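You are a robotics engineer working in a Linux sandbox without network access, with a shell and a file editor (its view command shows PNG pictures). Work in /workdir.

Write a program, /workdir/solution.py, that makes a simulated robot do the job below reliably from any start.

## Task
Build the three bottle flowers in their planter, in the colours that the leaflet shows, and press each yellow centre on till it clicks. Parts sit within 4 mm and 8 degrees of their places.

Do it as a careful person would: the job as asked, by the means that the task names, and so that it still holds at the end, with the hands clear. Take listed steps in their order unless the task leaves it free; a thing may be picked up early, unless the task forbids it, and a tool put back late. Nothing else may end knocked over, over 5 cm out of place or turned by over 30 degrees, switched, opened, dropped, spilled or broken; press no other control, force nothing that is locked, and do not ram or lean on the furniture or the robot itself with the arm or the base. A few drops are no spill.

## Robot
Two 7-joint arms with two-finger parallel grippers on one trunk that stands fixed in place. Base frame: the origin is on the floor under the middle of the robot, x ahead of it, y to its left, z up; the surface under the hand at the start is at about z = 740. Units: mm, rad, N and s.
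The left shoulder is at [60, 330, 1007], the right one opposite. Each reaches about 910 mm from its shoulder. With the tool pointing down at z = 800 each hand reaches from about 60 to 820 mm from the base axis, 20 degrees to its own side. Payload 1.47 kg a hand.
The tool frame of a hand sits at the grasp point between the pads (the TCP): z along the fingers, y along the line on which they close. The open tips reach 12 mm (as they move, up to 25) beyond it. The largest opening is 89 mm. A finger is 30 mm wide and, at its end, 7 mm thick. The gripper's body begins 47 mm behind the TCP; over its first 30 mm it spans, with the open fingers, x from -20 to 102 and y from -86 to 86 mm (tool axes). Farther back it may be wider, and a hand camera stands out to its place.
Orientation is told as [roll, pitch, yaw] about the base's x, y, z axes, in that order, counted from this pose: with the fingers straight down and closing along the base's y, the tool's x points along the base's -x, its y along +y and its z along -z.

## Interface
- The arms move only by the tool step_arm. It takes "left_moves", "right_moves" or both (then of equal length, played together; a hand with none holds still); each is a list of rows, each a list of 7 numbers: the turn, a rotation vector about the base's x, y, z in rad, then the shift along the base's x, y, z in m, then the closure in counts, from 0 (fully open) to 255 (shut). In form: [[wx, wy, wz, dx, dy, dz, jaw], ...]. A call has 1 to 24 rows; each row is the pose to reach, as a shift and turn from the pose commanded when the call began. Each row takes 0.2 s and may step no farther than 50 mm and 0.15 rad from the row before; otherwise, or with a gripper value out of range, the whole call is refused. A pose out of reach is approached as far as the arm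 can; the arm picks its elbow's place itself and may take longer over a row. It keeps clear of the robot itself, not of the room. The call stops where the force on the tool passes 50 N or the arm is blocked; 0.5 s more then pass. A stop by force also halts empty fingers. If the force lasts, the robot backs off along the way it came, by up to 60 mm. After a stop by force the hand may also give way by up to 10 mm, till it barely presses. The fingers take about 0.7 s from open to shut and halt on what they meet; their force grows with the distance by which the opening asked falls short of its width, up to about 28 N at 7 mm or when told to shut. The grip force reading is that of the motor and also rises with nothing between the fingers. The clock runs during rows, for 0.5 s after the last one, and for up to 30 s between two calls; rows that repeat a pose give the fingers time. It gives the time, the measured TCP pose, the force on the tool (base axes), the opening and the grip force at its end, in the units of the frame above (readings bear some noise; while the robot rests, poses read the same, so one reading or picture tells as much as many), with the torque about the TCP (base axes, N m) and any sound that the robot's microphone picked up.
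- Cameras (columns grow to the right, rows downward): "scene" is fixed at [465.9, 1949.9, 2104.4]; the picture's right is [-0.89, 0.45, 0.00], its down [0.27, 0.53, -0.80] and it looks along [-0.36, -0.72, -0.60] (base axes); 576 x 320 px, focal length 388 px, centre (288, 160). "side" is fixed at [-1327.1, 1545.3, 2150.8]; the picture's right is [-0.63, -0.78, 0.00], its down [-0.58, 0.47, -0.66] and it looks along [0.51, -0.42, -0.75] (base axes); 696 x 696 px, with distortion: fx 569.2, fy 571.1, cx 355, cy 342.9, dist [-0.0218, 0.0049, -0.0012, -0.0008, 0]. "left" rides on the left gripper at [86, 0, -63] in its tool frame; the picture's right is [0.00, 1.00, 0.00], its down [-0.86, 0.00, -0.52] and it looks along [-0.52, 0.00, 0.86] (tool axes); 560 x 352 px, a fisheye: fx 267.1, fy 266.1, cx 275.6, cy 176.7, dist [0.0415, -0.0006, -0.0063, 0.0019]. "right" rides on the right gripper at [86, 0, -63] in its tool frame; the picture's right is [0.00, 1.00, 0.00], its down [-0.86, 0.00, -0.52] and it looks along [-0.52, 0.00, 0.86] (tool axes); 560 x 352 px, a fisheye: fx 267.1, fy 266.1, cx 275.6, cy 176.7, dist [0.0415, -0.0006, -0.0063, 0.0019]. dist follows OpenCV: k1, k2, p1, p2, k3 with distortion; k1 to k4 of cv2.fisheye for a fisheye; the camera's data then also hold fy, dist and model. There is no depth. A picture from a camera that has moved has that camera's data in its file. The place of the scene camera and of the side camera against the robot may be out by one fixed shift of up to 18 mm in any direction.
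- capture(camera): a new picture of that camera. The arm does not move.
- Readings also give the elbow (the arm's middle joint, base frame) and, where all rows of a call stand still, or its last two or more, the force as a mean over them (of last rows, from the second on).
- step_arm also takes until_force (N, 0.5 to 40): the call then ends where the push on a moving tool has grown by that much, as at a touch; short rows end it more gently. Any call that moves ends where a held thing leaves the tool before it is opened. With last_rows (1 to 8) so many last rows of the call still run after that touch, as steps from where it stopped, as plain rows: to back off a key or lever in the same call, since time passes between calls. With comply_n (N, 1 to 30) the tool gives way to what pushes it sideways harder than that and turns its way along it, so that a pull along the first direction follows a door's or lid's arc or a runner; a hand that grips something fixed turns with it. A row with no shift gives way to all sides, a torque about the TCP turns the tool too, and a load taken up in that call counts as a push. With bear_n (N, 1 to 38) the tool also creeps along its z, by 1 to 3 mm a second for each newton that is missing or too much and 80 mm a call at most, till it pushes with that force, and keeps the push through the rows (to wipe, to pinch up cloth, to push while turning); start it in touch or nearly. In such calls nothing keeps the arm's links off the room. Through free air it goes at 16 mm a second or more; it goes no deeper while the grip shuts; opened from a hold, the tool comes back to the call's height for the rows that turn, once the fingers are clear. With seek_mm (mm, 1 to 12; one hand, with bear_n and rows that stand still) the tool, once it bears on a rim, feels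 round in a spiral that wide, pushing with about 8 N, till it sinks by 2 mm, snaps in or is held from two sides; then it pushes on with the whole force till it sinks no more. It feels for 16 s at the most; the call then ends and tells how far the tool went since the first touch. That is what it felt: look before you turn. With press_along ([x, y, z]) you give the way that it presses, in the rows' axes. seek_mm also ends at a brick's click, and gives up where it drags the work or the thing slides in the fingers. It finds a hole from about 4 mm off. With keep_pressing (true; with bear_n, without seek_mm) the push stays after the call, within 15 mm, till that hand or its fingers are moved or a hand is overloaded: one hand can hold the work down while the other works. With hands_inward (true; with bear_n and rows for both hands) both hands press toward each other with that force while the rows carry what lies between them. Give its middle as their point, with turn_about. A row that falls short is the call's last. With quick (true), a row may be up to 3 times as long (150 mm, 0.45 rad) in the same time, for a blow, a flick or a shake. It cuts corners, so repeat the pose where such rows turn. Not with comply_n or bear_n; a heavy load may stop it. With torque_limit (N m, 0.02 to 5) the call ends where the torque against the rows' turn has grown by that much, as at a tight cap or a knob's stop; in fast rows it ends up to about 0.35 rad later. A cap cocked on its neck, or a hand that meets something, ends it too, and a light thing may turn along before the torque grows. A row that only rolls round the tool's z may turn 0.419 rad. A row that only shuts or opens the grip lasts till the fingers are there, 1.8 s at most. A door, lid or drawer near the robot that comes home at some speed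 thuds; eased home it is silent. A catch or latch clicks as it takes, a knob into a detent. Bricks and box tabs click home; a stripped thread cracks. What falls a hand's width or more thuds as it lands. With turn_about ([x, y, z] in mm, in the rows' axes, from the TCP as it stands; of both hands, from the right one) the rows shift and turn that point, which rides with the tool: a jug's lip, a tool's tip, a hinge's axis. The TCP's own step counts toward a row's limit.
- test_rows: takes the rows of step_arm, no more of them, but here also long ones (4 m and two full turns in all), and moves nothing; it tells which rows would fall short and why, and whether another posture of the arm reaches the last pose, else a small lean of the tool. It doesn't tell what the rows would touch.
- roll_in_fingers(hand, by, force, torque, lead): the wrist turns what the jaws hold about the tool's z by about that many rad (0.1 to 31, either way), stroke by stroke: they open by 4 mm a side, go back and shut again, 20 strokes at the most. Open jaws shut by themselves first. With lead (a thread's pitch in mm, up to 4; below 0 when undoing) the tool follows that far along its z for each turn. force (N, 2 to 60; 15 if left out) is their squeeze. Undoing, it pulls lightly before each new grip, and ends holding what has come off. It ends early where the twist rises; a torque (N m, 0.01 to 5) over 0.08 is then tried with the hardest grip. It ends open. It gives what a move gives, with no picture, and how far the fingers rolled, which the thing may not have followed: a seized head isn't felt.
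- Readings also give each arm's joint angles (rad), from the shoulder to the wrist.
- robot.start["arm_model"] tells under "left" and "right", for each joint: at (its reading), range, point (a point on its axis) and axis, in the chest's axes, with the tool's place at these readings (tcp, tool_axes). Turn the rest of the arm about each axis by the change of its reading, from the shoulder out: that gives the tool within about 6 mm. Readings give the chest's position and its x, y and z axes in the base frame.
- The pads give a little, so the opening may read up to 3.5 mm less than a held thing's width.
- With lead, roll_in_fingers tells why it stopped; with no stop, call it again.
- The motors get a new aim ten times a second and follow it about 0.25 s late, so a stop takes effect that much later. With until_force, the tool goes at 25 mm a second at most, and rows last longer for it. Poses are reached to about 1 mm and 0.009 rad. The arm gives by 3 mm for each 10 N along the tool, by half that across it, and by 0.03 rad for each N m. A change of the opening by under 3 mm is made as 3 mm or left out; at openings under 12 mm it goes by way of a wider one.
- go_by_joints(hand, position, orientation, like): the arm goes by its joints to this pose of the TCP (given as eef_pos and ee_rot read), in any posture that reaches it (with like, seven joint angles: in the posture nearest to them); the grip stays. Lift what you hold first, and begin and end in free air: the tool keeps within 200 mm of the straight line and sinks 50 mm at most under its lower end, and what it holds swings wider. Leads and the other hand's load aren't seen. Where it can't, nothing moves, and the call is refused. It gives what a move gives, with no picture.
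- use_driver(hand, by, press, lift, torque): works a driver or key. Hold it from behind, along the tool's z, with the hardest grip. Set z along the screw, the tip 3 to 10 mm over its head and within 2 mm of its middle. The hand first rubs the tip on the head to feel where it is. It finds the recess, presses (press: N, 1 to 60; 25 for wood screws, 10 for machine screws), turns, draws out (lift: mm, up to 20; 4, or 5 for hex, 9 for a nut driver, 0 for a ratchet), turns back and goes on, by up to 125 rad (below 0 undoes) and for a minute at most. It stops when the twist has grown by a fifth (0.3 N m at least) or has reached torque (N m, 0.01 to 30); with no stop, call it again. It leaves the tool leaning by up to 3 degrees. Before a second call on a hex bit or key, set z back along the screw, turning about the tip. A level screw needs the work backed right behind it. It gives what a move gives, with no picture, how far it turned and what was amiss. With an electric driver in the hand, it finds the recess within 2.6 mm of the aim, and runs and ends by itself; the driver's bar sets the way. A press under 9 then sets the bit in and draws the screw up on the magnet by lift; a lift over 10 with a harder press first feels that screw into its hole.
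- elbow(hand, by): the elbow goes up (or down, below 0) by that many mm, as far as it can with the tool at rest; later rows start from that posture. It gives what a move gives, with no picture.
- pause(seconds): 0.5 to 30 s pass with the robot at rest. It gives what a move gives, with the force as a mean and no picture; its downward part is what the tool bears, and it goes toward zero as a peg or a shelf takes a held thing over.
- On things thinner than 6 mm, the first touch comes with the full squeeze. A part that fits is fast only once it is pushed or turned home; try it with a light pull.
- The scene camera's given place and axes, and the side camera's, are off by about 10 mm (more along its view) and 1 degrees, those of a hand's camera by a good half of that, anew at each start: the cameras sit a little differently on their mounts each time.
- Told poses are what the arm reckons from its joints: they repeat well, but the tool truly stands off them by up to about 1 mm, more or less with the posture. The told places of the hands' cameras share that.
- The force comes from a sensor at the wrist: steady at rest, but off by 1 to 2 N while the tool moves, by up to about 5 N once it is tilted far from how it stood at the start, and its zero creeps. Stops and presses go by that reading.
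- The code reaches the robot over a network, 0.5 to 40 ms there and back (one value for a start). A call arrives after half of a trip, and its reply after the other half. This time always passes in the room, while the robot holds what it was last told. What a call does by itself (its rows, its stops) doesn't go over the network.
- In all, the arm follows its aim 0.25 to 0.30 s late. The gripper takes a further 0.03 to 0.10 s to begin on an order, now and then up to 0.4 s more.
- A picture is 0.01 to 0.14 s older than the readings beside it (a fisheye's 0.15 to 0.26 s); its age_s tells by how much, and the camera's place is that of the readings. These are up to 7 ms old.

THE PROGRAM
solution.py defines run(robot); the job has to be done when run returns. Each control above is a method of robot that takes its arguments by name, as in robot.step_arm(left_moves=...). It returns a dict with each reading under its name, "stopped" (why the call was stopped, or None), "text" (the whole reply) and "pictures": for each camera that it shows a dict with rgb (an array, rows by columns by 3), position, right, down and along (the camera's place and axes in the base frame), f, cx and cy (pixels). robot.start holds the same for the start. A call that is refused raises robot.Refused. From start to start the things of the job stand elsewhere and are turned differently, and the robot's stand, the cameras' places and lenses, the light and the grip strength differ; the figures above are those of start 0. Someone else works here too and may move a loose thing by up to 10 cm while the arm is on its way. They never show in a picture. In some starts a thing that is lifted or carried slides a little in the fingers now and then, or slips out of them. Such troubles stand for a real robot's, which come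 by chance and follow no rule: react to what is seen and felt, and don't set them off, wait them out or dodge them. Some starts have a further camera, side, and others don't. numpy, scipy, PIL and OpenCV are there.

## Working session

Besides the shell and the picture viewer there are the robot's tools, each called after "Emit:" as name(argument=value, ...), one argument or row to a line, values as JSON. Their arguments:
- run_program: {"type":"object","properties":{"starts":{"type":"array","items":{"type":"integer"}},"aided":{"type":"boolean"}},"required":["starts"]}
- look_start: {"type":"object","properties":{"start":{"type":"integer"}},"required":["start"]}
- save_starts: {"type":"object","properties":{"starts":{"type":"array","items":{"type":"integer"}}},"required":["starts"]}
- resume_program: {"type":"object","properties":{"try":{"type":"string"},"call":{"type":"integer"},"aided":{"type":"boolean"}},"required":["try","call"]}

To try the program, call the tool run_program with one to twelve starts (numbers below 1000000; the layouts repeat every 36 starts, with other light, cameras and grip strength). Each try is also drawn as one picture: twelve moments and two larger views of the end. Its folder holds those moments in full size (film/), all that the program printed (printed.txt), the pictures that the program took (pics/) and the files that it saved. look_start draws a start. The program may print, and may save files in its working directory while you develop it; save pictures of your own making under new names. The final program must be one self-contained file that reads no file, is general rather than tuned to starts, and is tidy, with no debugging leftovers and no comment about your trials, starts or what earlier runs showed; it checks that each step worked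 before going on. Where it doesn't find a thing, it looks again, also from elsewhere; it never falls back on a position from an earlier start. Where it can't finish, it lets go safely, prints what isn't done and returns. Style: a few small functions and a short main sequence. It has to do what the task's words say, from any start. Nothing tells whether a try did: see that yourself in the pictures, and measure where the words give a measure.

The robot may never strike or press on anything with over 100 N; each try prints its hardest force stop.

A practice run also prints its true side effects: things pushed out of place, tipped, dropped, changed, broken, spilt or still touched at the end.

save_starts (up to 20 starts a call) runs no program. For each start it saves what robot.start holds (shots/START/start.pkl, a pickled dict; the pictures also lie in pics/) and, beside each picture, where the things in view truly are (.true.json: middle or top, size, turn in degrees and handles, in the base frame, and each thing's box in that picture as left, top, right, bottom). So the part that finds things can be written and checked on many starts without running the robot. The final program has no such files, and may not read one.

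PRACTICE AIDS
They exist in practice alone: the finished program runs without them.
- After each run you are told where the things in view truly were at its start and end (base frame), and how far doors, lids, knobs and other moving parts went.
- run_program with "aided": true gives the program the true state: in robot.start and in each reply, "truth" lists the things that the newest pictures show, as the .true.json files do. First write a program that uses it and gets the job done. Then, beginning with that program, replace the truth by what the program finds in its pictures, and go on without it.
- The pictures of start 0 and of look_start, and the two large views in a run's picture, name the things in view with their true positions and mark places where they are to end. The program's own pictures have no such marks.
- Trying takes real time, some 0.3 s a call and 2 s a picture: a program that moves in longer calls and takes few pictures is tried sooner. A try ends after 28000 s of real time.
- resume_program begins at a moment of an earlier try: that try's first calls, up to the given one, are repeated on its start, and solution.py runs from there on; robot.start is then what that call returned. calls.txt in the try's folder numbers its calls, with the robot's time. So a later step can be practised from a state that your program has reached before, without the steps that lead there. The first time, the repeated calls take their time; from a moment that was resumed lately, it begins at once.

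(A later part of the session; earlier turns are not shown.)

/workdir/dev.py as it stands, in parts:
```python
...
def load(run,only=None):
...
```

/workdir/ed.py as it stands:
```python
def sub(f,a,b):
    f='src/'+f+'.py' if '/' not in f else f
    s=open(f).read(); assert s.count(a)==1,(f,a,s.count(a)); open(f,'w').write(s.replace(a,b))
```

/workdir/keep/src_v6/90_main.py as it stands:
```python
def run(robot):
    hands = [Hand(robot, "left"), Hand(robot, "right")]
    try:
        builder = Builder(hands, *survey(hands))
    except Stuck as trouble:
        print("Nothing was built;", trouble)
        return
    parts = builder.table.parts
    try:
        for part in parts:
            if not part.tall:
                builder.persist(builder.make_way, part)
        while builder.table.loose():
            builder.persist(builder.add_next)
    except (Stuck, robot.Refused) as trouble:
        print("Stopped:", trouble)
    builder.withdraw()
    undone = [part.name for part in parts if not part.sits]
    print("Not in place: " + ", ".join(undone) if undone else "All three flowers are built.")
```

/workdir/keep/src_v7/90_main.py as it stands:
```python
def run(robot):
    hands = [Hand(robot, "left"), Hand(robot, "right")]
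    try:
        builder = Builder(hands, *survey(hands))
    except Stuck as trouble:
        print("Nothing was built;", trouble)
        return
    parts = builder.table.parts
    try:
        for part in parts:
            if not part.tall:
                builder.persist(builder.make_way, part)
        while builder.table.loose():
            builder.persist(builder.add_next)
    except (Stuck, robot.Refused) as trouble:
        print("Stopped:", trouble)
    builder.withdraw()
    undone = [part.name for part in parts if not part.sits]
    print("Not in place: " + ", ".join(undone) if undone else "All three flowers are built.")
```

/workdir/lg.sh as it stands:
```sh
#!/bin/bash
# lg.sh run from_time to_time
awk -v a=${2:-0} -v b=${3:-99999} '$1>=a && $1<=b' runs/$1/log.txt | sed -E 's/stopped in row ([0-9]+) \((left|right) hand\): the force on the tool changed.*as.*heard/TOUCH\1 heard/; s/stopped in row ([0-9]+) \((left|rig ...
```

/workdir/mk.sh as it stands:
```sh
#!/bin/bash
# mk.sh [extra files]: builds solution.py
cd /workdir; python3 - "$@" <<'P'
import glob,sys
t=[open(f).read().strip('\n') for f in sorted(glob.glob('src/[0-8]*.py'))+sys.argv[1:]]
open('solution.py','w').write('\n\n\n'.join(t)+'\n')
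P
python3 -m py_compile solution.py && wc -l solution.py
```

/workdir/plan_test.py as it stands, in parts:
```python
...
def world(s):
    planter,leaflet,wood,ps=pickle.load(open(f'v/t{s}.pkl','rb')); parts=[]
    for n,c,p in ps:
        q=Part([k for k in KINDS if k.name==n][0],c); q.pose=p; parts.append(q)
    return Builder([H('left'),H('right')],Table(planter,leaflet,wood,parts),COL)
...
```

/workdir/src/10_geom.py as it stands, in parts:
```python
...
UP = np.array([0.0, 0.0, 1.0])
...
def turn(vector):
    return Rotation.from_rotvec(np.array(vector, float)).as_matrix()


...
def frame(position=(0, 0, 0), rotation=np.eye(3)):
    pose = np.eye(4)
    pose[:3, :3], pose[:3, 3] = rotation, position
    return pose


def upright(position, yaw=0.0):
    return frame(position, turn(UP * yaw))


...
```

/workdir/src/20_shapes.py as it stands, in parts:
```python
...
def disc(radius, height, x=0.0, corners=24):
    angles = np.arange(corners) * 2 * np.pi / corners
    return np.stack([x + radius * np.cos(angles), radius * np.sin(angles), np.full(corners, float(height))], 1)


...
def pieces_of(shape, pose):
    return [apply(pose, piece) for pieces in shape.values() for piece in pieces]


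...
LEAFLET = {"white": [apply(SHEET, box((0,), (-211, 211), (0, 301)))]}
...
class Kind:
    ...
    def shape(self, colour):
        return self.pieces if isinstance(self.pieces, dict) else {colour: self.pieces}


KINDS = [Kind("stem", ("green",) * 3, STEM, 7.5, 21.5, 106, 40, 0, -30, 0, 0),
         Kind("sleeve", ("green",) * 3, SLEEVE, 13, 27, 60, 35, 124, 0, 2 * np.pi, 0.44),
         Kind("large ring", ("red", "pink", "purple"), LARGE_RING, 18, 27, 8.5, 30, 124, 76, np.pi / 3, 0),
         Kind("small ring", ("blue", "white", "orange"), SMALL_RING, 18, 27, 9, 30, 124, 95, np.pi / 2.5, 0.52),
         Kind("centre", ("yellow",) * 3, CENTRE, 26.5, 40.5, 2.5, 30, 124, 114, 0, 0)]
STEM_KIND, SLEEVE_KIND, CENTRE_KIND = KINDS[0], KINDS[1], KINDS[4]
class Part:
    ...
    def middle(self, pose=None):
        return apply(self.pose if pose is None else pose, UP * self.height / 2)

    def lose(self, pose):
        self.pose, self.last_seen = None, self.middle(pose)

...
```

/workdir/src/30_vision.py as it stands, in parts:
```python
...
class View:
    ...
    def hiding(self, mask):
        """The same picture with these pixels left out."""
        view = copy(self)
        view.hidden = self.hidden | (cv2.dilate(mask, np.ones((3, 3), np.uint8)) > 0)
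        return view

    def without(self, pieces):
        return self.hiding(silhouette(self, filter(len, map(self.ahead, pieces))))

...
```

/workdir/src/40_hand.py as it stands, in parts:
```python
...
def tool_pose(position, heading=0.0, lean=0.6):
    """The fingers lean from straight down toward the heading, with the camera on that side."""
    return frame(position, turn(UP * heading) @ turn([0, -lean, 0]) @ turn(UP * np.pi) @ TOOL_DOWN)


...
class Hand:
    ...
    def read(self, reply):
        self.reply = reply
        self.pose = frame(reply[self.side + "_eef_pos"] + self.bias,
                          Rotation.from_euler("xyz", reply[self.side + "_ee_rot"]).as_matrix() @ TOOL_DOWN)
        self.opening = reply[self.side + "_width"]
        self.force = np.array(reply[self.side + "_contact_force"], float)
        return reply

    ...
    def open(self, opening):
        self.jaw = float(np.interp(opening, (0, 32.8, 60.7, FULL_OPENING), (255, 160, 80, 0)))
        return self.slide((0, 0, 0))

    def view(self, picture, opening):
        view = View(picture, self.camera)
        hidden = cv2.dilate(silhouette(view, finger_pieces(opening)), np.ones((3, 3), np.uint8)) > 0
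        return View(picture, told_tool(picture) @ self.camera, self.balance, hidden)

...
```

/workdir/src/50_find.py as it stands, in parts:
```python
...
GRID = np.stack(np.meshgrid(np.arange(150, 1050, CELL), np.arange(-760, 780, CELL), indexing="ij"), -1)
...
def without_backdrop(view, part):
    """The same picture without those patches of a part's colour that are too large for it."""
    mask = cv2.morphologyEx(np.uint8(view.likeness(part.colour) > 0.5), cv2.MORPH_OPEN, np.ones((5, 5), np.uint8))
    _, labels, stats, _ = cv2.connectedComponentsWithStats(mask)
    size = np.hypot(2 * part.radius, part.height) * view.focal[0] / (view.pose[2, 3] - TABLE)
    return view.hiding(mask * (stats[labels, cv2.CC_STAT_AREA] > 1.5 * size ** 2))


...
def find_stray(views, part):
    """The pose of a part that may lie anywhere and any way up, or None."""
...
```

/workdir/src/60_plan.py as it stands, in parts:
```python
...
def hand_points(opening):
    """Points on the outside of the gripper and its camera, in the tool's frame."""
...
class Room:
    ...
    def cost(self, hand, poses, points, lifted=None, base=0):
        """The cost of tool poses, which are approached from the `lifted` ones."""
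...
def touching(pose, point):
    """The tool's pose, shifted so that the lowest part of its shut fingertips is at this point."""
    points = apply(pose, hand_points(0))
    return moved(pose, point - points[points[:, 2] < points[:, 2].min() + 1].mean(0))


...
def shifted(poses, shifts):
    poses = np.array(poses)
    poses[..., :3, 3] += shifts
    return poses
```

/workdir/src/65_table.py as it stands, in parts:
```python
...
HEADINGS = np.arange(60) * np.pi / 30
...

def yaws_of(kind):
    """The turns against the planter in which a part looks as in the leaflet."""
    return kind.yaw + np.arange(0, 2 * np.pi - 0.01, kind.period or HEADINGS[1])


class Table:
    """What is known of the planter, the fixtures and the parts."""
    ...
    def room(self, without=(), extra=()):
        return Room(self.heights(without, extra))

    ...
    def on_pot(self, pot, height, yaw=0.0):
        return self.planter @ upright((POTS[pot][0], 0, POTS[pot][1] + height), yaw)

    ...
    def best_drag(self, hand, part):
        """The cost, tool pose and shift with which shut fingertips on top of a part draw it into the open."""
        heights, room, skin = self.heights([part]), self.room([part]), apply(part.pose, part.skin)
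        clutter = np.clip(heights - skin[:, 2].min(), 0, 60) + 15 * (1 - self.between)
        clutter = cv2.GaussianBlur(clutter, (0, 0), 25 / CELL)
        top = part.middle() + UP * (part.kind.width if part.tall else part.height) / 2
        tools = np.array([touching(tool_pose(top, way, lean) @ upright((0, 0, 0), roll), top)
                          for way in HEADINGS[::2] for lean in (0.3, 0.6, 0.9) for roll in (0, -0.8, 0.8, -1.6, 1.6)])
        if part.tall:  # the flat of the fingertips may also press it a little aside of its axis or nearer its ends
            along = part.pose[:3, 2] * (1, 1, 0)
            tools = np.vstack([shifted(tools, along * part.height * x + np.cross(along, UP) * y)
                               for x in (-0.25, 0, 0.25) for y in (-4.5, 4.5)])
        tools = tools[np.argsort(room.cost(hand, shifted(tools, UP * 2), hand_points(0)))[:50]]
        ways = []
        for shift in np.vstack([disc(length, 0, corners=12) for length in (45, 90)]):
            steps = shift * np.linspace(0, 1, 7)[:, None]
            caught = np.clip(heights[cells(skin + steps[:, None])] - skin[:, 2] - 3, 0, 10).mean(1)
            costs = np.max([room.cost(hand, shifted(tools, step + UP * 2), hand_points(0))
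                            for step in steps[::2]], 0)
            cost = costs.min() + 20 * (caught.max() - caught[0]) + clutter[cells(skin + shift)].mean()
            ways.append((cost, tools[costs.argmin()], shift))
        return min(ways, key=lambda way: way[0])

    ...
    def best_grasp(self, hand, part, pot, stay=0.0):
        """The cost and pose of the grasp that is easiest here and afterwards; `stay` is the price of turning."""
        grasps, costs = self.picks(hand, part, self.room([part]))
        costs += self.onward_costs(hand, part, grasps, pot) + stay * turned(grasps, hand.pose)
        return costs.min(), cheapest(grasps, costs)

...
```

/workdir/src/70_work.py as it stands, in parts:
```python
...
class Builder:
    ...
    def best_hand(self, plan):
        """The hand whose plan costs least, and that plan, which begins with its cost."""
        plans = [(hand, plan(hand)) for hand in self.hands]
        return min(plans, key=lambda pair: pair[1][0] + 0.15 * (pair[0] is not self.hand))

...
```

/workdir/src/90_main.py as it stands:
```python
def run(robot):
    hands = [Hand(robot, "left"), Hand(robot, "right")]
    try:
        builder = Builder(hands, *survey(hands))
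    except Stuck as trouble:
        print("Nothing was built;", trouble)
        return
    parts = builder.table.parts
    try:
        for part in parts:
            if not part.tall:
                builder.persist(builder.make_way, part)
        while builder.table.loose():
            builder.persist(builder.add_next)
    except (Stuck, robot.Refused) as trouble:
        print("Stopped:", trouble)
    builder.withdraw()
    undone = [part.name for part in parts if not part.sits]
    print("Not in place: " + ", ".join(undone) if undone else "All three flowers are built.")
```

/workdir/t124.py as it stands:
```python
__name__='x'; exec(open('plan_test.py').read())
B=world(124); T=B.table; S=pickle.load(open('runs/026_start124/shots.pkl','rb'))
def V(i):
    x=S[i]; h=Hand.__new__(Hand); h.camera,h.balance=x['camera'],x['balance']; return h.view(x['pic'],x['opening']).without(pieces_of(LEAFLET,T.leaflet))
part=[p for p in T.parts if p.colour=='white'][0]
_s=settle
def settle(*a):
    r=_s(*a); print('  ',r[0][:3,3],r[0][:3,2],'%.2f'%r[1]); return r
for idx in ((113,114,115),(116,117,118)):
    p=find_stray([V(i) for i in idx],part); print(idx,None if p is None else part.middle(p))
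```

View /workdir/v/b.png

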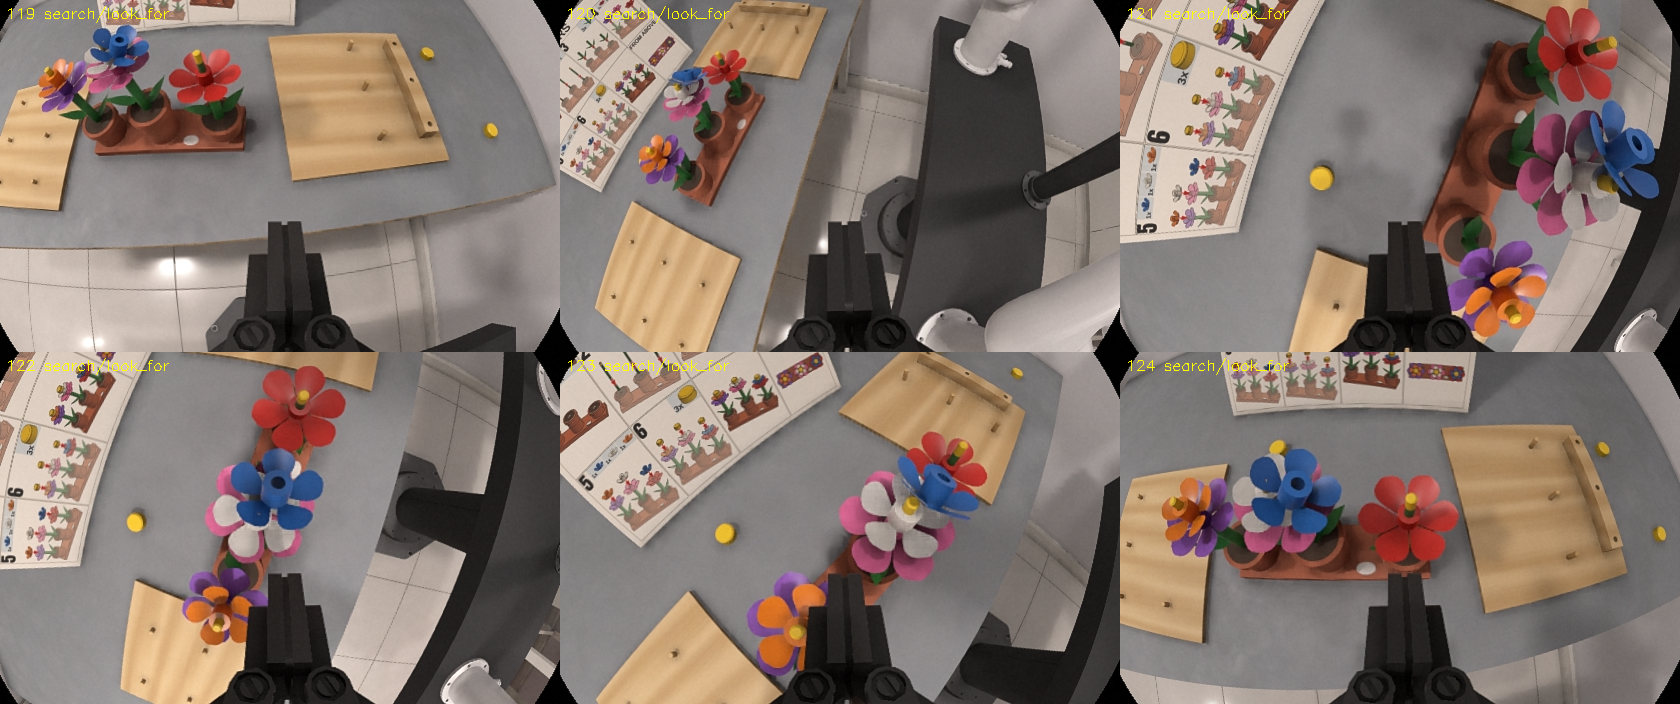

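View /workdir/v/c.png

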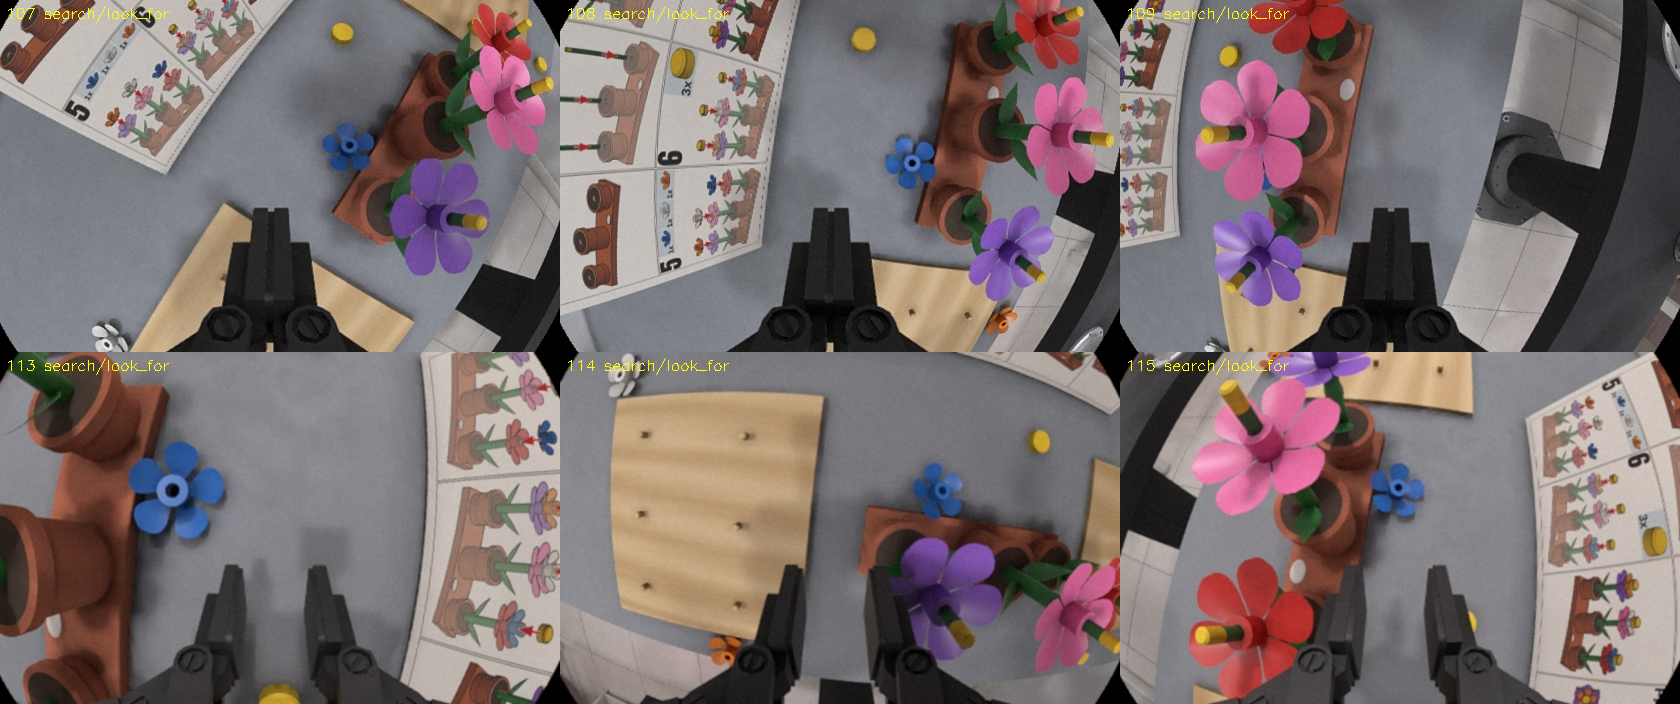

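View /workdir/v/a.png

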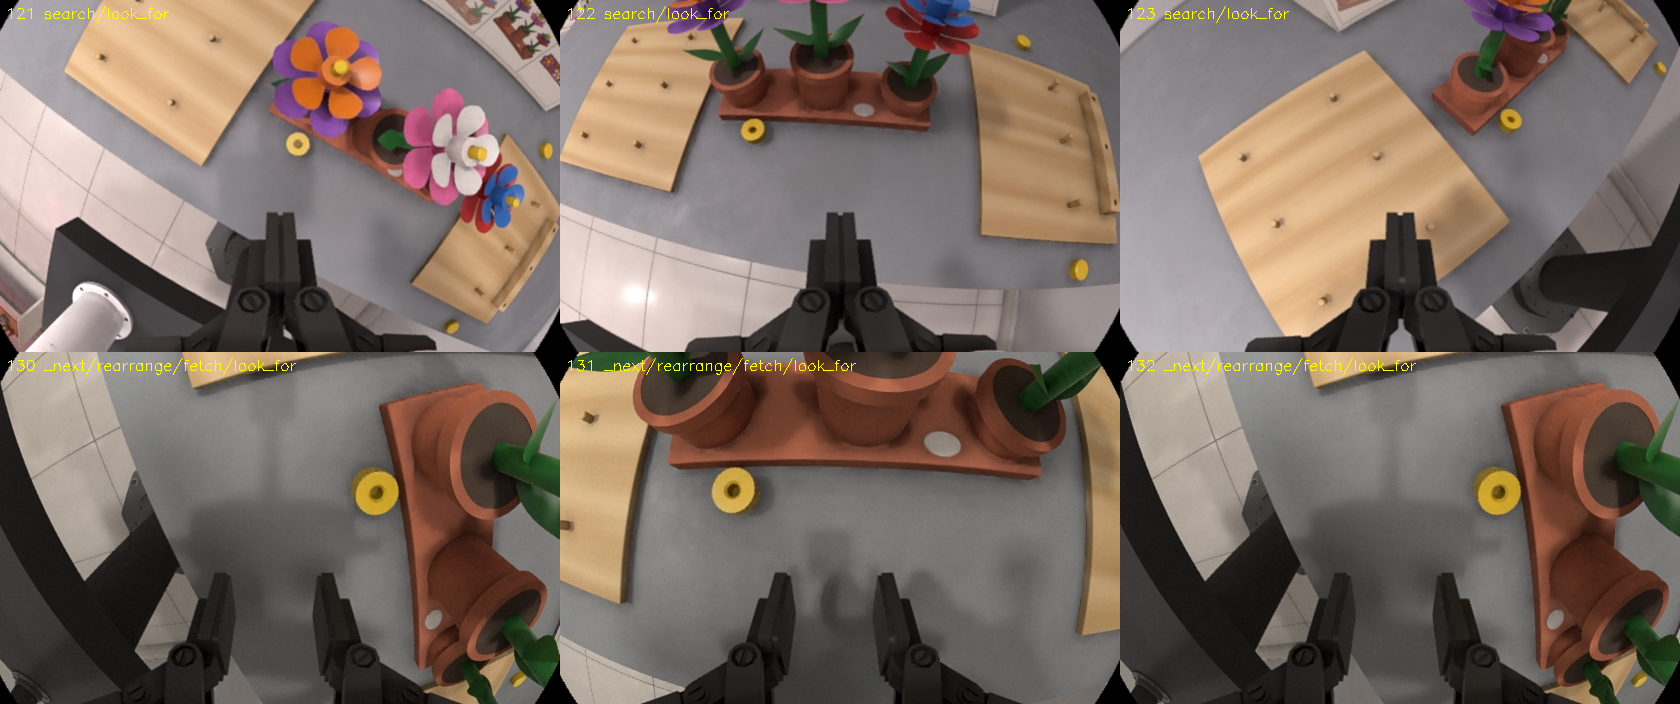

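```bash
cd /workdir && python3 - <<'P'
from ed import sub
sub('50_find','''    """The same picture without those patches of a part's colour that are too large for it."""
''','''    """The same picture without those patches of a part's colour that reach its rim and are too large for the part."""
''')
sub('50_find','''    return view.hiding(mask * (stats[labels, cv2.CC_STAT_AREA] > 1.5 * size ** 2))
''','''    at_rim = np.isin(labels, [*labels[[0, -1]].flat, *labels[:, [0, -1]].flat])
    return view.hiding(mask * at_rim * (stats[labels, cv2.CC_STAT_AREA] > 1.5 * size ** 2))
''')
s=open('src/65_table.py').read()
a=s.index("        top = part.middle() + UP"); b=s.index("        ways = []")
s=s[:a]+'''        tools = [touching(tool_pose((0, 0, 0), heading, lean) @ upright((0, 0, 0), roll), 0)
                 for heading in HEADINGS[::2] for lean in (0.15, 0.4, 0.65, 0.9) for roll in (0, -0.8, 0.8, -1.6, 1.6)]
        tools = np.vstack([shifted(tools, spot) for spot in pressing_spots(part)])
        tools = tools[np.argsort(room.cost(hand, shifted(tools, UP * 2), hand_points(0)))[:60]]
'''+s[b:]
s=s.replace('''def yaws_of(kind):''','''def pressing_spots(part):
    """Places on a lying part where the flat of the fingertips gets a hold on it."""
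    if part.tall:
        along = part.pose[:3, 2] * (1, 1, 0)
        return [part.middle() + along * part.height * x + np.cross(along, UP) * y + UP * part.kind.width / 2
                for x in (-0.25, 0, 0.25) for y in (-4.5, 4.5)]
    return part.middle() + disc(0.75 * part.radius, 0 if part.kind.period else part.height / 2, corners=8)


def yaws_of(kind):''')
open('src/65_table.py','w').write(s)
P
cat > t28.py <<'P'
__name__='x'; exec(open('plan_test.py').read())
def setup(s,n):
    B=world(s); T=B.table; k=0
    for kind in KINDS:
        ps=[p for p in T.parts if p.kind is kind]
        for pot,p in enumerate(ps):
            if n(p): p.pot=pot; p.pose=T.on_pot(pot,kind.seat,kind.yaw)
    return B,T
def report(B,T,part,pot):
    t0=time.process_time()
    c1=B.best_hand(lambda h:T.best_grasp(h,part,pot))[1][0]; c0=B.best_hand(lambda h:T.best_grasp(h,part,None))[1][0]
    h,(c,tool,shift)=B.best_hand(lambda h:T.best_drag(h,part))
    print('put %.1f grasp %.1f drag %.1f'%(c1,c0,c),h.side,tool[:3,3],tool[:3,2],shift,'%.0fs'%(time.process_time()-t0),flush=True)
B,T=setup(134,lambda p:p.kind is not CENTRE_KIND and p.colour!='blue'); part=[p for p in T.parts if p.colour=='blue'][0]
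part.pose=frame((643.8,25.2,741.7),turn([0.083,0.24,0])@turn(UP*0.35)); report(B,T,part,0)
B,T=setup(135,lambda p:p.kind is not CENTRE_KIND); part=min([p for p in T.parts if p.kind is CENTRE_KIND],key=lambda p:-p.pose[1,3])
part.pose=frame((482.5,194.7,754.7),turn([np.pi,0,0])); report(B,T,part,0)
B,T=setup(137,lambda p:p.kind is not CENTRE_KIND and p.colour!='blue'); part=[p for p in T.parts if p.colour=='blue'][0]; part.pose=None
S=pickle.load(open('runs/028_start137/shots.pkl','rb'))
def V(i):
    x=S[i]; h=Hand.__new__(Hand); h.camera,h.balance=x['camera'],x['balance']; return h.view(x['pic'],x['opening']).without(pieces_of(LEAFLET,T.leaflet))
for idx in ((119,120,121),(122,123,124)):
    part.pose=None; part.pose=find_stray([V(i) for i in idx],part); print(None if part.pose is None else part.pose[:3,3])
report(B,T,part,0)
P
python3 t28.py; python3 t124.py
```

```text
put 100.0 grasp 100.0 drag 12.7 left [673.21  32.43 774.73] [-0.3  -0.52 -0.8 ] [ 0. 90.  0.] 3s
put 200.0 grasp 106.8 drag 2.2 right [462.76 192.62 779.88] [ 0.77  0.16 -0.62] [-38.97 -22.5    0.  ] 5s
[555.3   54.93 930.37]
[555.66  55.21 930.22]
put 0.3 grasp 0.3 drag 0.0 left [556.28  26.67 965.49] [ 0.12 -0.37 -0.92] [ -0. -90.   0.] 5s
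   [163.01 299.09 798.88] [-1.    0.01  0.08] 0.30
   [548.23  82.45 905.22] [-0.06  0.08  0.99] 0.84
   [544.87 477.94 752.16] [0.11 0.   0.99] 0.10
(113, 114, 115) [547.69  83.21 914.17]
   [483.83  -1.85 740.99] [0.11 0.04 0.99] 0.34
   [ 355.72 -111.54  748.13] [ 0.32 -0.48  0.82] 0.51
   [303.21 -18.79 751.03] [ 0.01 -0.19  0.98] 0.34
   [283.94 207.03 769.14] [-0.78 -0.02 -0.62] 0.28
   [549.22 474.98 749.93] [-0.01 -0.01  1.  ] 0.00
(116, 117, 118) None
```

```bash
cd /workdir && cat > mkresume.py <<'P'
# mkresume.py RUN START COLOUR/KINDIDX x y : writes exp/resume.py (state after a drop; all earlier kinds are built)
__name__='x'; exec(open('plan_test.py').read())
import base64,zlib,re
run,s,kind,colour,x,y=sys.argv[1],int(sys.argv[2]),int(sys.argv[3]),sys.argv[4],float(sys.argv[5]),float(sys.argv[6])
S=pickle.load(open(f'runs/{run}_start{s}/shots.pkl','rb')); cams={x['side']:(x['camera'].tolist(),x['balance'].tolist()) for x in S}
planter,leaflet,wood,ps=pickle.load(open(f'v/t{s}.pkl','rb'))
blob=base64.b64encode(zlib.compress(pickle.dumps((planter.tolist(),leaflet.tolist(),np.packbits(wood>0.6).tobytes(),[(n,c,p.tolist()) for n,c,p in ps],cams)))).decode()
open('exp/resume.py','w').write(f'''
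def survey(hands):
    import base64, zlib, pickle
    planter, leaflet, wood, ps, cams = pickle.loads(zlib.decompress(base64.b64decode("{blob}")))
    wood = np.unpackbits(np.frombuffer(wood, np.uint8))[:GRID[..., 0].size].reshape(GRID.shape[:2]).astype(float)
    for h in hands: h.camera, h.balance = map(np.array, cams[h.side]); h.jaw = 255.0 * (h.opening < 5)
    parts = []
    for n, c, p in ps:
        q = Part([k for k in KINDS if k.name == n][0], c); q.pose = np.array(p); parts.append(q)
    T = Table(np.array(planter), np.array(leaflet), wood, parts); K = KINDS[{kind}]
    lost = min([p for p in parts if p.kind is K and p.colour == "{colour}"], key=lambda p: -p.pose[1, 3])
    for k in KINDS[:{kind} + (K is not CENTRE_KIND)]:
        for pot, p in enumerate([p for p in parts if p.kind is k]):
            if p is not lost and p.colour not in {sys.argv[7:]}: p.pot, p.pose, p.sits = pot, T.on_pot(pot, k.seat, k.yaw), True
    lost.lose(frame(({x}, {y}, 900)))
    return T, {{k: k.colours for k in KINDS}}
Builder.make_way = lambda b, p: None
''')
P
grep -n " 79[2-4]\.[0-9] s" runs/028_start134/calls.txt; grep -n " 89[0-2]\.[0-9] s" runs/028_start135/calls.txt; grep -n " 8\(59\|60\|61\)\.[0-9] s" runs/028_start137/calls.txt
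python3 mkresume.py 028 134 3 blue 624 -11 && ./mk.sh src/90_main.py exp/resume.py exp/debug.py; grep -B3 -A1 "fetch yellow centre" runs/028_start135/log.txt | head -8; grep -n "make_way\|rearrange" runs/028_start13[457]/log.txt | grep rearr
```

```text
433:433 792.4 s step_arm
434:434 793.4 s pause
487:487 890.2 s step_arm
488:488 891.2 s pause
484:484 859.0 s step_arm
485:485 860.0 s pause
1854 solution.py
  856 . . . . pic 117
  856 . . . . settle ['blue'] [548.9  30.6 882.7] ax[-0.  -0.1] yaw -56 d [ 0.1 -0.1  0.7] share 0.92
  856 add_next
  856 . fetch yellow centre 2
  864 . . l [548.3  30.6 968.2] h-74 l18 F [-0.3  0.2 -0.1] w 40.7 elb5 j6 0.9 j3 -0.1 
--
  954 . . l [ 465.3  197.2 1099.1] h21 l16 F [-0.2  0.3  0. ] w 0.0 elb17 j6 1.2 j3 0.1 
  956 . . l [ 385.1  460.6 1100.1] h18 l6 F [ 0.   0.3 -0.1] w 0.0 elb73 j6 1.4 j3 -0.4 
runs/028_start134/log.txt:558:  573 . rearrange purple large ring
runs/028_start134/log.txt:932: 1000 . rearrange blue small ring
runs/028_start135/log.txt:914:  946 . rearrange yellow centre
runs/028_start135/log.txt:941:  986 . rearrange yellow centre
```

Emit:
resume_program(
  try="028_start134",
  call=434,
)

```text
start 134: the program ran to its end; ended at 2002 s after 588 calls; force stops 4, the hardest at 74 N; side effects: none; picture: runs/029_start134/film.png
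truly, at the start (base frame, mm): plaster planter middle [590.0, -32.0, 780.0], turned -88.0 degrees; flower stem middle [539.0, -457.0, 826.0], turned -85.0 degrees; leaf sleeve middle [525.0, -376.0, 787.0], turned -85.0 degrees; large petal ring middle [617.0, 395.0, 758.0], turned -169.0 degrees; small petal ring middle [412.0, 230.0, 749.0], turned -158.0 degrees; flower stem middle [624.0, -449.0, 826.0], turned -85.0 degrees; leaf sleeve middle [616.0, -368.0, 787.0], turned -85.0 degrees; large petal ring middle [527.0, 271.0, 758.0], turned -130.0 degrees; small petal ring middle [745.0, 410.0, 749.0], turned 74.0 degrees; flower stem middle [708.0, -442.0, 826.0], turned -85.0 degrees; leaf sleeve middle [708.0, -360.0, 787.0], turned -85.0 degrees; large petal ring middle [467.0, 92.0, 749.0], turned -148.0 degrees; small petal ring middle [691.0, 43.0, 749.0], turned -164.0 degrees; flower centre middle [733.0, -100.0, 747.0], turned -30.0 degrees; flower centre middle [428.0, -346.0, 747.0], turned 156.0 degrees; flower centre middle [581.0, -270.0, 756.0], turned -137.0 degrees
truly, at the end (base frame, mm): plaster planter middle [606.0, -33.0, 780.0], turned -96.0 degrees; flower stem middle [606.0, -33.0, 867.0], turned -62.0 degrees; leaf sleeve middle [607.0, -34.0, 858.0], turned -73.0 degrees; large petal ring middle [616.0, 61.0, 885.0], turned 150.0 degrees; small petal ring middle [615.0, 62.0, 904.0], turned 149.0 degrees; flower stem middle [616.0, 61.0, 847.0], turned -85.0 degrees; leaf sleeve middle [596.0, -127.0, 824.0], turned -73.0 degrees; large petal ring middle [606.0, -33.0, 905.0], turned -162.0 degrees; small petal ring middle [608.0, -33.0, 924.0], turned 5.0 degrees; flower stem middle [596.0, -126.0, 833.0], turned -85.0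 degrees; leaf sleeve middle [617.0, 60.0, 838.0], turned -64.0 degrees; large petal ring middle [595.0, -126.0, 871.0], turned -91.0 degrees; small petal ring middle [683.0, 20.0, 749.0], turned 112.0 degrees; flower centre middle [733.0, -100.0, 747.0], turned -30.0 degrees; flower centre middle [428.0, -346.0, 747.0], turned 156.0 degrees; flower centre middle [581.0, -269.0, 756.0], turned -137.0 degrees
Going on after a setback: the blue small ring had to be set right first
Going on after a setback: the blue small ring had to be set right first
Going on after a setback: the blue small ring had to be set right first
Going on after a setback: the blue small ring had to be set right first
Going on after a setback: the arm did not get there
Going on after a setback: the white small ring is not on its flower
Going on after a setback: the orange small ring is not on its flower
Going on after a setback: the blue small ring had to be set right first
Going on after a setback: the arm did not get there
Going on after a setback: the blue small ring had to be set right first
Going on after a setback: the arm did not get there
Going on after a setback: the blue small ring had to be set right first
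Going on after a setback: the arm did not get there
heard 1704 thud
Going on after a setback: the white small ring is not on its flower
Going on after a setback: the orange small ring is not on its flower
Stopped: the blue small ring is out of reach
Not in place: blue small ring, yellow centre, yellow centre, yellow centre
real 1697 cpu 301 pics 137
```

```bash
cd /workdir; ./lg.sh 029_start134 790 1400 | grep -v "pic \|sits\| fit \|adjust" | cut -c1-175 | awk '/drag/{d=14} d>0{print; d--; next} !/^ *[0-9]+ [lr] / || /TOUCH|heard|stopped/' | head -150
```

```text
 793 survey
 793 search blue small ring
 793 look_for blue small ring
 821 look_for blue small ring
 831 swing
 848 settle ['blue'] [644.1 25.6 741.9] ax[12.2 -4.9] yaw 19 d [-9.5 3.2 -3.1] share 0.71
 848 look_for blue small ring
 860 swing
 883 settle ['blue'] [643.6 25.4 741.] ax[12.9 -4.7] yaw 20 d [-2. 1.1 -4.] share 0.87
 883 settle ['blue'] [643.6 25.4 741.] ax[13.2 -4.7] yaw 20 d [-0.5 -0.3 -0.8] share 0.87
 883 make_way red large ring
 883 make_way pink large ring
 883 make_way purple large ring
 883 make_way blue small ring
 883 make_way white small ring
 883 make_way orange small ring
 883 make_way yellow centre
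 883 make_way yellow centre
 883 make_way yellow centre
 883 add_next
 883 rearrange blue small ring
 883 drag blue small ring
 890 r [544.5 59.2 1099.9] h29 l6 F [-0.6 -0.7 0.3] w 88.7 j3 -0.2 
 892 r [464.9 -201.6 1099.7] h7 l6 F [-0.7 -0.7 0.3] w 88.7 j3 -0.4 
 895 r [397.8 -423.9 1099.8] h-12 l6 F [-0.8 -0.7 0.3] w 88.7 j3 -0.5 
 896 r [397.9 -423.6 1099.8] h-12 l6 F [-0.8 -1. 0.5] w 88.7 j3 -0.3 
 898 r [379.8 -480.3 1100.6] h-17 l6 F [-0.9 -0.6 0.] w 88.7 j3 -0.4 
 899 l [379.7 480. 1099.8] h17 l6 F [-0.1 0.3 0.1] w 0.0 j3 -0.3 
 902 l [489.6 264.4 1099.8] h-6 l19 F [0.3 0.7 0.3] w 0.0 j3 -0.2 
 904 l [598.9 49.1 1100.2] h-28 l37 F [0.1 0.4 0.3] w 0.0 j3 -0.0 
 906 l [659.1 35. 852.4] h-28 l37 F [0.1 0.5 0.4] w 0.0 j3 -0.1 
 908 l [673. 32.8 795.2] h-28 l37 F [0.1 0.4 0.4] w 0.0 j3 -0.0 
 911 l [673.2 32.6 782.2] h-28 l37 F [0. 0.9 1.6] w 0.0 j3 -0.0 TOUCH
 916 l [673.6 120.9 764.1] h-29 l37 F [0.1 -1.9 4.6] w 0.0 j3 -0.0 
 919 l [673.3 122.7 810.5] h-28 l37 F [0. 0.4 0.4] w 0.0 j3 -0.0 
 919 SETBACK the blue small ring had to be set right first
 919 search blue small ring
 919 look_for blue small ring
 935 settle ['blue'] [644.9 25.1 743.] ax[12.1 5.1] yaw 23 d [-7.8 -2.6 -2.] share 0.80
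 935 look_for blue small ring
 957 settle ['blue'] [645.2 24.7 743.5] ax[12.3 5.6] yaw 23 d [-2.4 -0.9 -1.5] share 0.91
 957 settle ['blue'] [645.2 24.7 743.5] ax[12.4 5.7] yaw 23 d [0.3 -0.4 0.5] share 0.91
 957 add_next
 957 rearrange blue small ring
 957 drag blue small ring
 968 l [708.6 42.2 840.7] h-96 l6 F [0.3 0.6 0.7] w 0.0 j3 -0.1 
 970 l [690.3 39.3 890.7] h-82 l25 F [-0.1 0.5 0.4] w 0.0 j3 0.0 
 972 l [677.2 32.9 844.3] h-62 l52 F [-0.3 0.5 0.6] w 0.0 j3 0.2 
 974 l [677.1 32.1 798.] h-62 l52 F [0. 0.6 0.7] w 0.0 j3 0.2 
 979 l [677.6 32.3 769.] h-62 l52 F [0.4 0.3 2.2] w 0.0 j3 0.2 
 982 l [677.2 32.7 818.3] h-62 l52 F [-0.2 0.4 0.7] w 0.0 j3 0.2 
 982 SETBACK the blue small ring had to be set right first
 982 search blue small ring
 982 look_for blue small ring
 985 l [675.4 38.3 994.9] h-63 l48 F [-0.2 0.3 0.3] w 0.0 j3 0.3 
 987 l [658.2 100. 995.8] h-69 l20 F [-0.1 0.5 0.6] w 0.0 j3 0.0 
 990 l [733.8 243.4 977.8] h-69 l48 F [-0.5 0.6 0.4] w 0.0 j3 0.1 
 991 l [733.8 242.8 925.2] h-69 l48 F [-0.4 0.5 0.5] w 0.0 j3 0.2 
 997 settle ['blue'] [644.6 25.2 743.4] ax[13.1 2.1] yaw 23 d [-2.4 -0.6 -1.6] share 0.93
 997 look_for blue small ring
 1019 settle ['blue'] [644.8 25.2 743.5] ax[13.1 2.1] yaw 23 d [-2.6 -0.5 -1.5] share 0.93
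 1019 settle ['blue'] [644.8 25.2 743.5] ax[13.2 2.1] yaw 23 d [0.2 -0. 0.] share 0.93
 1019 add_next
 1019 rearrange blue small ring
 1019 drag blue small ring
 1027 l [709.8 41.8 840.6] h-96 l6 F [-0.1 0.4 0.2] w 0.0 j3 0.1 
 1030 l [690.7 40.1 890.5] h-81 l25 F [-0.1 0.7 0.1] w 0.0 j3 0.2 
 1032 l [676.2 33.7 843.8] h-62 l52 F [-0.3 0.4 0.2] w 0.0 j3 0.3 
 1033 l [676.5 33.3 798.] h-62 l52 F [-0.3 0.4 0.3] w 0.0 j3 0.3 
 1038 l [676.9 33.3 768.8] h-62 l52 F [-0.3 0. 2.3] w 0.0 j3 0.3 
 1041 l [676.3 32.9 817.4] h-62 l52 F [-0.1 0.6 0.4] w 0.0 j3 0.4 
 1041 SETBACK the blue small ring had to be set right first
 1041 search blue small ring
 1041 look_for blue small ring
 1044 l [674.7 38.9 996.1] h-63 l49 F [-0.2 0.4 0.4] w 0.0 j3 0.4 
 1046 l [657.8 100.2 996.] h-70 l20 F [-0.3 0.3 0.2] w 0.0 j3 0.2 
 1049 l [734.2 243.8 978.8] h-69 l49 F [-0.4 0.2 0.5] w 0.0 j3 0.3 
 1050 l [733.8 243. 925.5] h-69 l49 F [-0.4 0. 0.7] w 0.0 j3 0.3 
 1058 settle ['blue'] [643.9 25.4 743.2] ax[13.3 4.4] yaw 24 d [-2.2 -0.9 -1.8] share 0.94
 1058 look_for blue small ring
 1080 settle ['blue'] [644.2 25.3 744.7] ax[13.9 3.5] yaw 24 d [-2.6 -0.5 -0.3] share 0.82
 1080 settle ['blue'] [644.2 25.3 744.7] ax[14. 3.6] yaw 24 d [0.3 -0.1 1.5] share 0.82
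 1080 add_next
 1080 rearrange blue small ring
 1080 drag blue small ring
 1089 l [709.7 41.8 839.2] h-96 l6 F [-0.2 0.4 0.5] w 0.0 j3 -0.0 
 1092 l [686.8 43.2 840.5] h-68 l12 F [-0.5 0.5 0.5] w 0.0 j3 -0.0 
 1094 l [664.2 43.4 799.8] h-40 l23 F [-0.3 0.5 0.3] w 0.0 j3 0.0 
 1099 l [665.2 44.2 770.8] h-40 l23 F [-0.3 0.7 0.5] w 0.0 j3 -0.0 TOUCH
 1102 l [687.7 82.1 765.9] h-40 l23 F [-0.9 -1.6 4.6] w 0.0 j3 -0.0 
 1105 l [687.7 83. 813.] h-40 l23 F [-0.2 0.6 0.4] w 0.0 j3 -0.0 
 1105 SETBACK the blue small ring had to be set right first
 1105 search blue small ring
 1105 look_for blue small ring
 1108 l [640.5 94.7 996.4] h-41 l21 F [-0.3 0.3 0.4] w 0.0 j3 -0.0 
 1110 l [644.8 92.6 996.3] h-46 l20 F [-0.4 0.5 0.5] w 0.0 j3 -0.1 
 1112 l [732.6 244.1 978.2] h-70 l49 F [-0.3 0.4 0.6] w 0.0 j3 0.1 
 1114 l [733.2 244.2 925.4] h-70 l49 F [-0.6 0.3 0.5] w 0.0 j3 0.1 
 1121 settle ['blue'] [643.2 25.8 742.9] ax[13.7 1.4] yaw 25 d [-2.4 -0.2 -2.1] share 0.89
 1121 look_for blue small ring
 1143 settle ['blue'] [643.8 25.7 743.6] ax[14.2 1.8] yaw 25 d [-2.7 -0.6 -1.4] share 0.92
 1143 settle ['blue'] [643.8 25.7 743.6] ax[14.3 1.8] yaw 25 d [0.5 -0.1 0.7] share 0.92
 1143 add_next
 1143 rearrange blue small ring
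 1143 drag blue small ring
 1154 l [709.4 42.6 839.6] h-96 l6 F [-0.2 0. 0.6] w 0.0 j3 0.0 
 1157 l [617.2 79.1 1005.8] h-96 l6 F [-0.2 0.2 0.7] w 0.0 j3 0.1 
 1159 l [484. 132.7 1200.6] h-96 l6 F [0. 0.3 0.7] w 0.0 j3 0.1 
 1159 swing
 1161 l [468.1 77.8 1200.4] h-28 l37 F [-0.1 0.3 0.6] w 0.0 j3 -0.0 
 1163 l [580.3 53.1 1070.6] h-28 l37 F [0. 0.2 0.4] w 0.0 j3 0.0 
 1166 l [668. 37.9 904.6] h-29 l38 F [-1. 1.9 6.4] w 0.0 j3 0.0 stopped in row 7 (left hand): the force on the tool passed its limit at 55 N
 1167 l [667.9 38.3 905.5] h-29 l38 F [-1.1 1.9 5.1] w 0.0 j3 0.0 
 1168 l [667.1 37.8 963.4] h-29 l38 F [-0.1 0.4 0.7] w 0.0 j3 0.1 
 1168 SETBACK the arm did not get there
 1168 SETBACK the arm did not get there
 1168 SETBACK the arm did not get there
 1168 settle ['red'] [591. -126.5 862.4] ax[-0.1 -0.1] yaw -92 d [-0.5 -0.8 -1.3] share 0.90
 1168 settle ['white'] [588. -31.8 941.] ax[-0. 0.] yaw -59 d [-0.8 0. 24.4] share 0.07
 1174 settle ['white'] [587.9 -31.5 918.] ax[-0.1 -0.] yaw -35 d [-1. 0.4 1.3] share 0.03
 1179 settle ['white'] [588.8 -31.8 916.7] ax[0. 0.] yaw -59 d [0. 0. 0.] share 0.00
 1179 SETBACK the white small ring is not on its flower
 1179 SETBACK the white small ring is not on its flower
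 1179 search white small ring
 1179 look_for white small ring
 1197 swing
 1202 settle ['white'] [743.1 405.6 742.6] ax[-1.9 1.8] yaw 4 d [-9.3 7.8 -2.4] share 0.78
 1202 look_for white small ring
 1227 settle ['white'] [719.8 637.9 783.] ax[-0.2 -0.7 -0.7] yaw 19 d [-1.6 6.3 38.] share 0.15
 1227 settle ['white'] [743.6 408.7 741.2] ax[-0. -0.] yaw 2 d [0.8 0.2 -3.8] share 0.92
 1227 settle ['white'] [743.7 408.7 741.2] ax[-0. -0.] yaw 2 d [0.5 3.1 -1.4] share 0.92
 1227 settle ['orange'] [586.1 62.1 896.7] ax[0. 0.] yaw -59 d [0. 0. 0.] share 0.00
 1246 settle ['orange'] [586.1 62.1 896.7] ax[0. 0.] yaw -59 d [0. 0. 0.] share 0.00
 1250 settle ['orange'] [586.1 62.1 896.7] ax[0. 0.] yaw -59 d [0. 0. 0.] share 0.00
 1250 SETBACK the orange small ring is not on its flower
 1250 SETBACK the orange small ring is not on its flower
 1250 search orange small ring
 1250 look_for orange small ring
 1272 settle ['orange'] [412.2 230.2 740.7] ax[0.3 0.4] yaw -14 d [-4.1 2.4 -4.3] share 0.90
 1272 look_for orange small ring
 1291 settle ['orange'] [412.8 230.5 741.6] ax[0.2 0.2] yaw -14 d [0.3 -1. -3.4] share 0.85
 1291 settle ['orange'] [412.8 230.5 741.6] ax[0.2 0.2] yaw -14 d [0.6 0.3 0.9] share 0.85
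 1291 add_next
 1302 swing
 1307 fetch orange small ring 2
 1309 inspect orange small ring
 1319 settle ['orange'] [411.9 230.5 739.8] ax[-0.1 0.] yaw -14 d [-0.9 -0.1 -1.8] share 0.93
 1319 grip orange small ring
 1327 settle ['orange'] [-10.4 0.3 34.6] ax[0.3 -0. -1.] yaw 158 d [0.1 -0. -0.1] share 0.90
 1327 put_on 2
```

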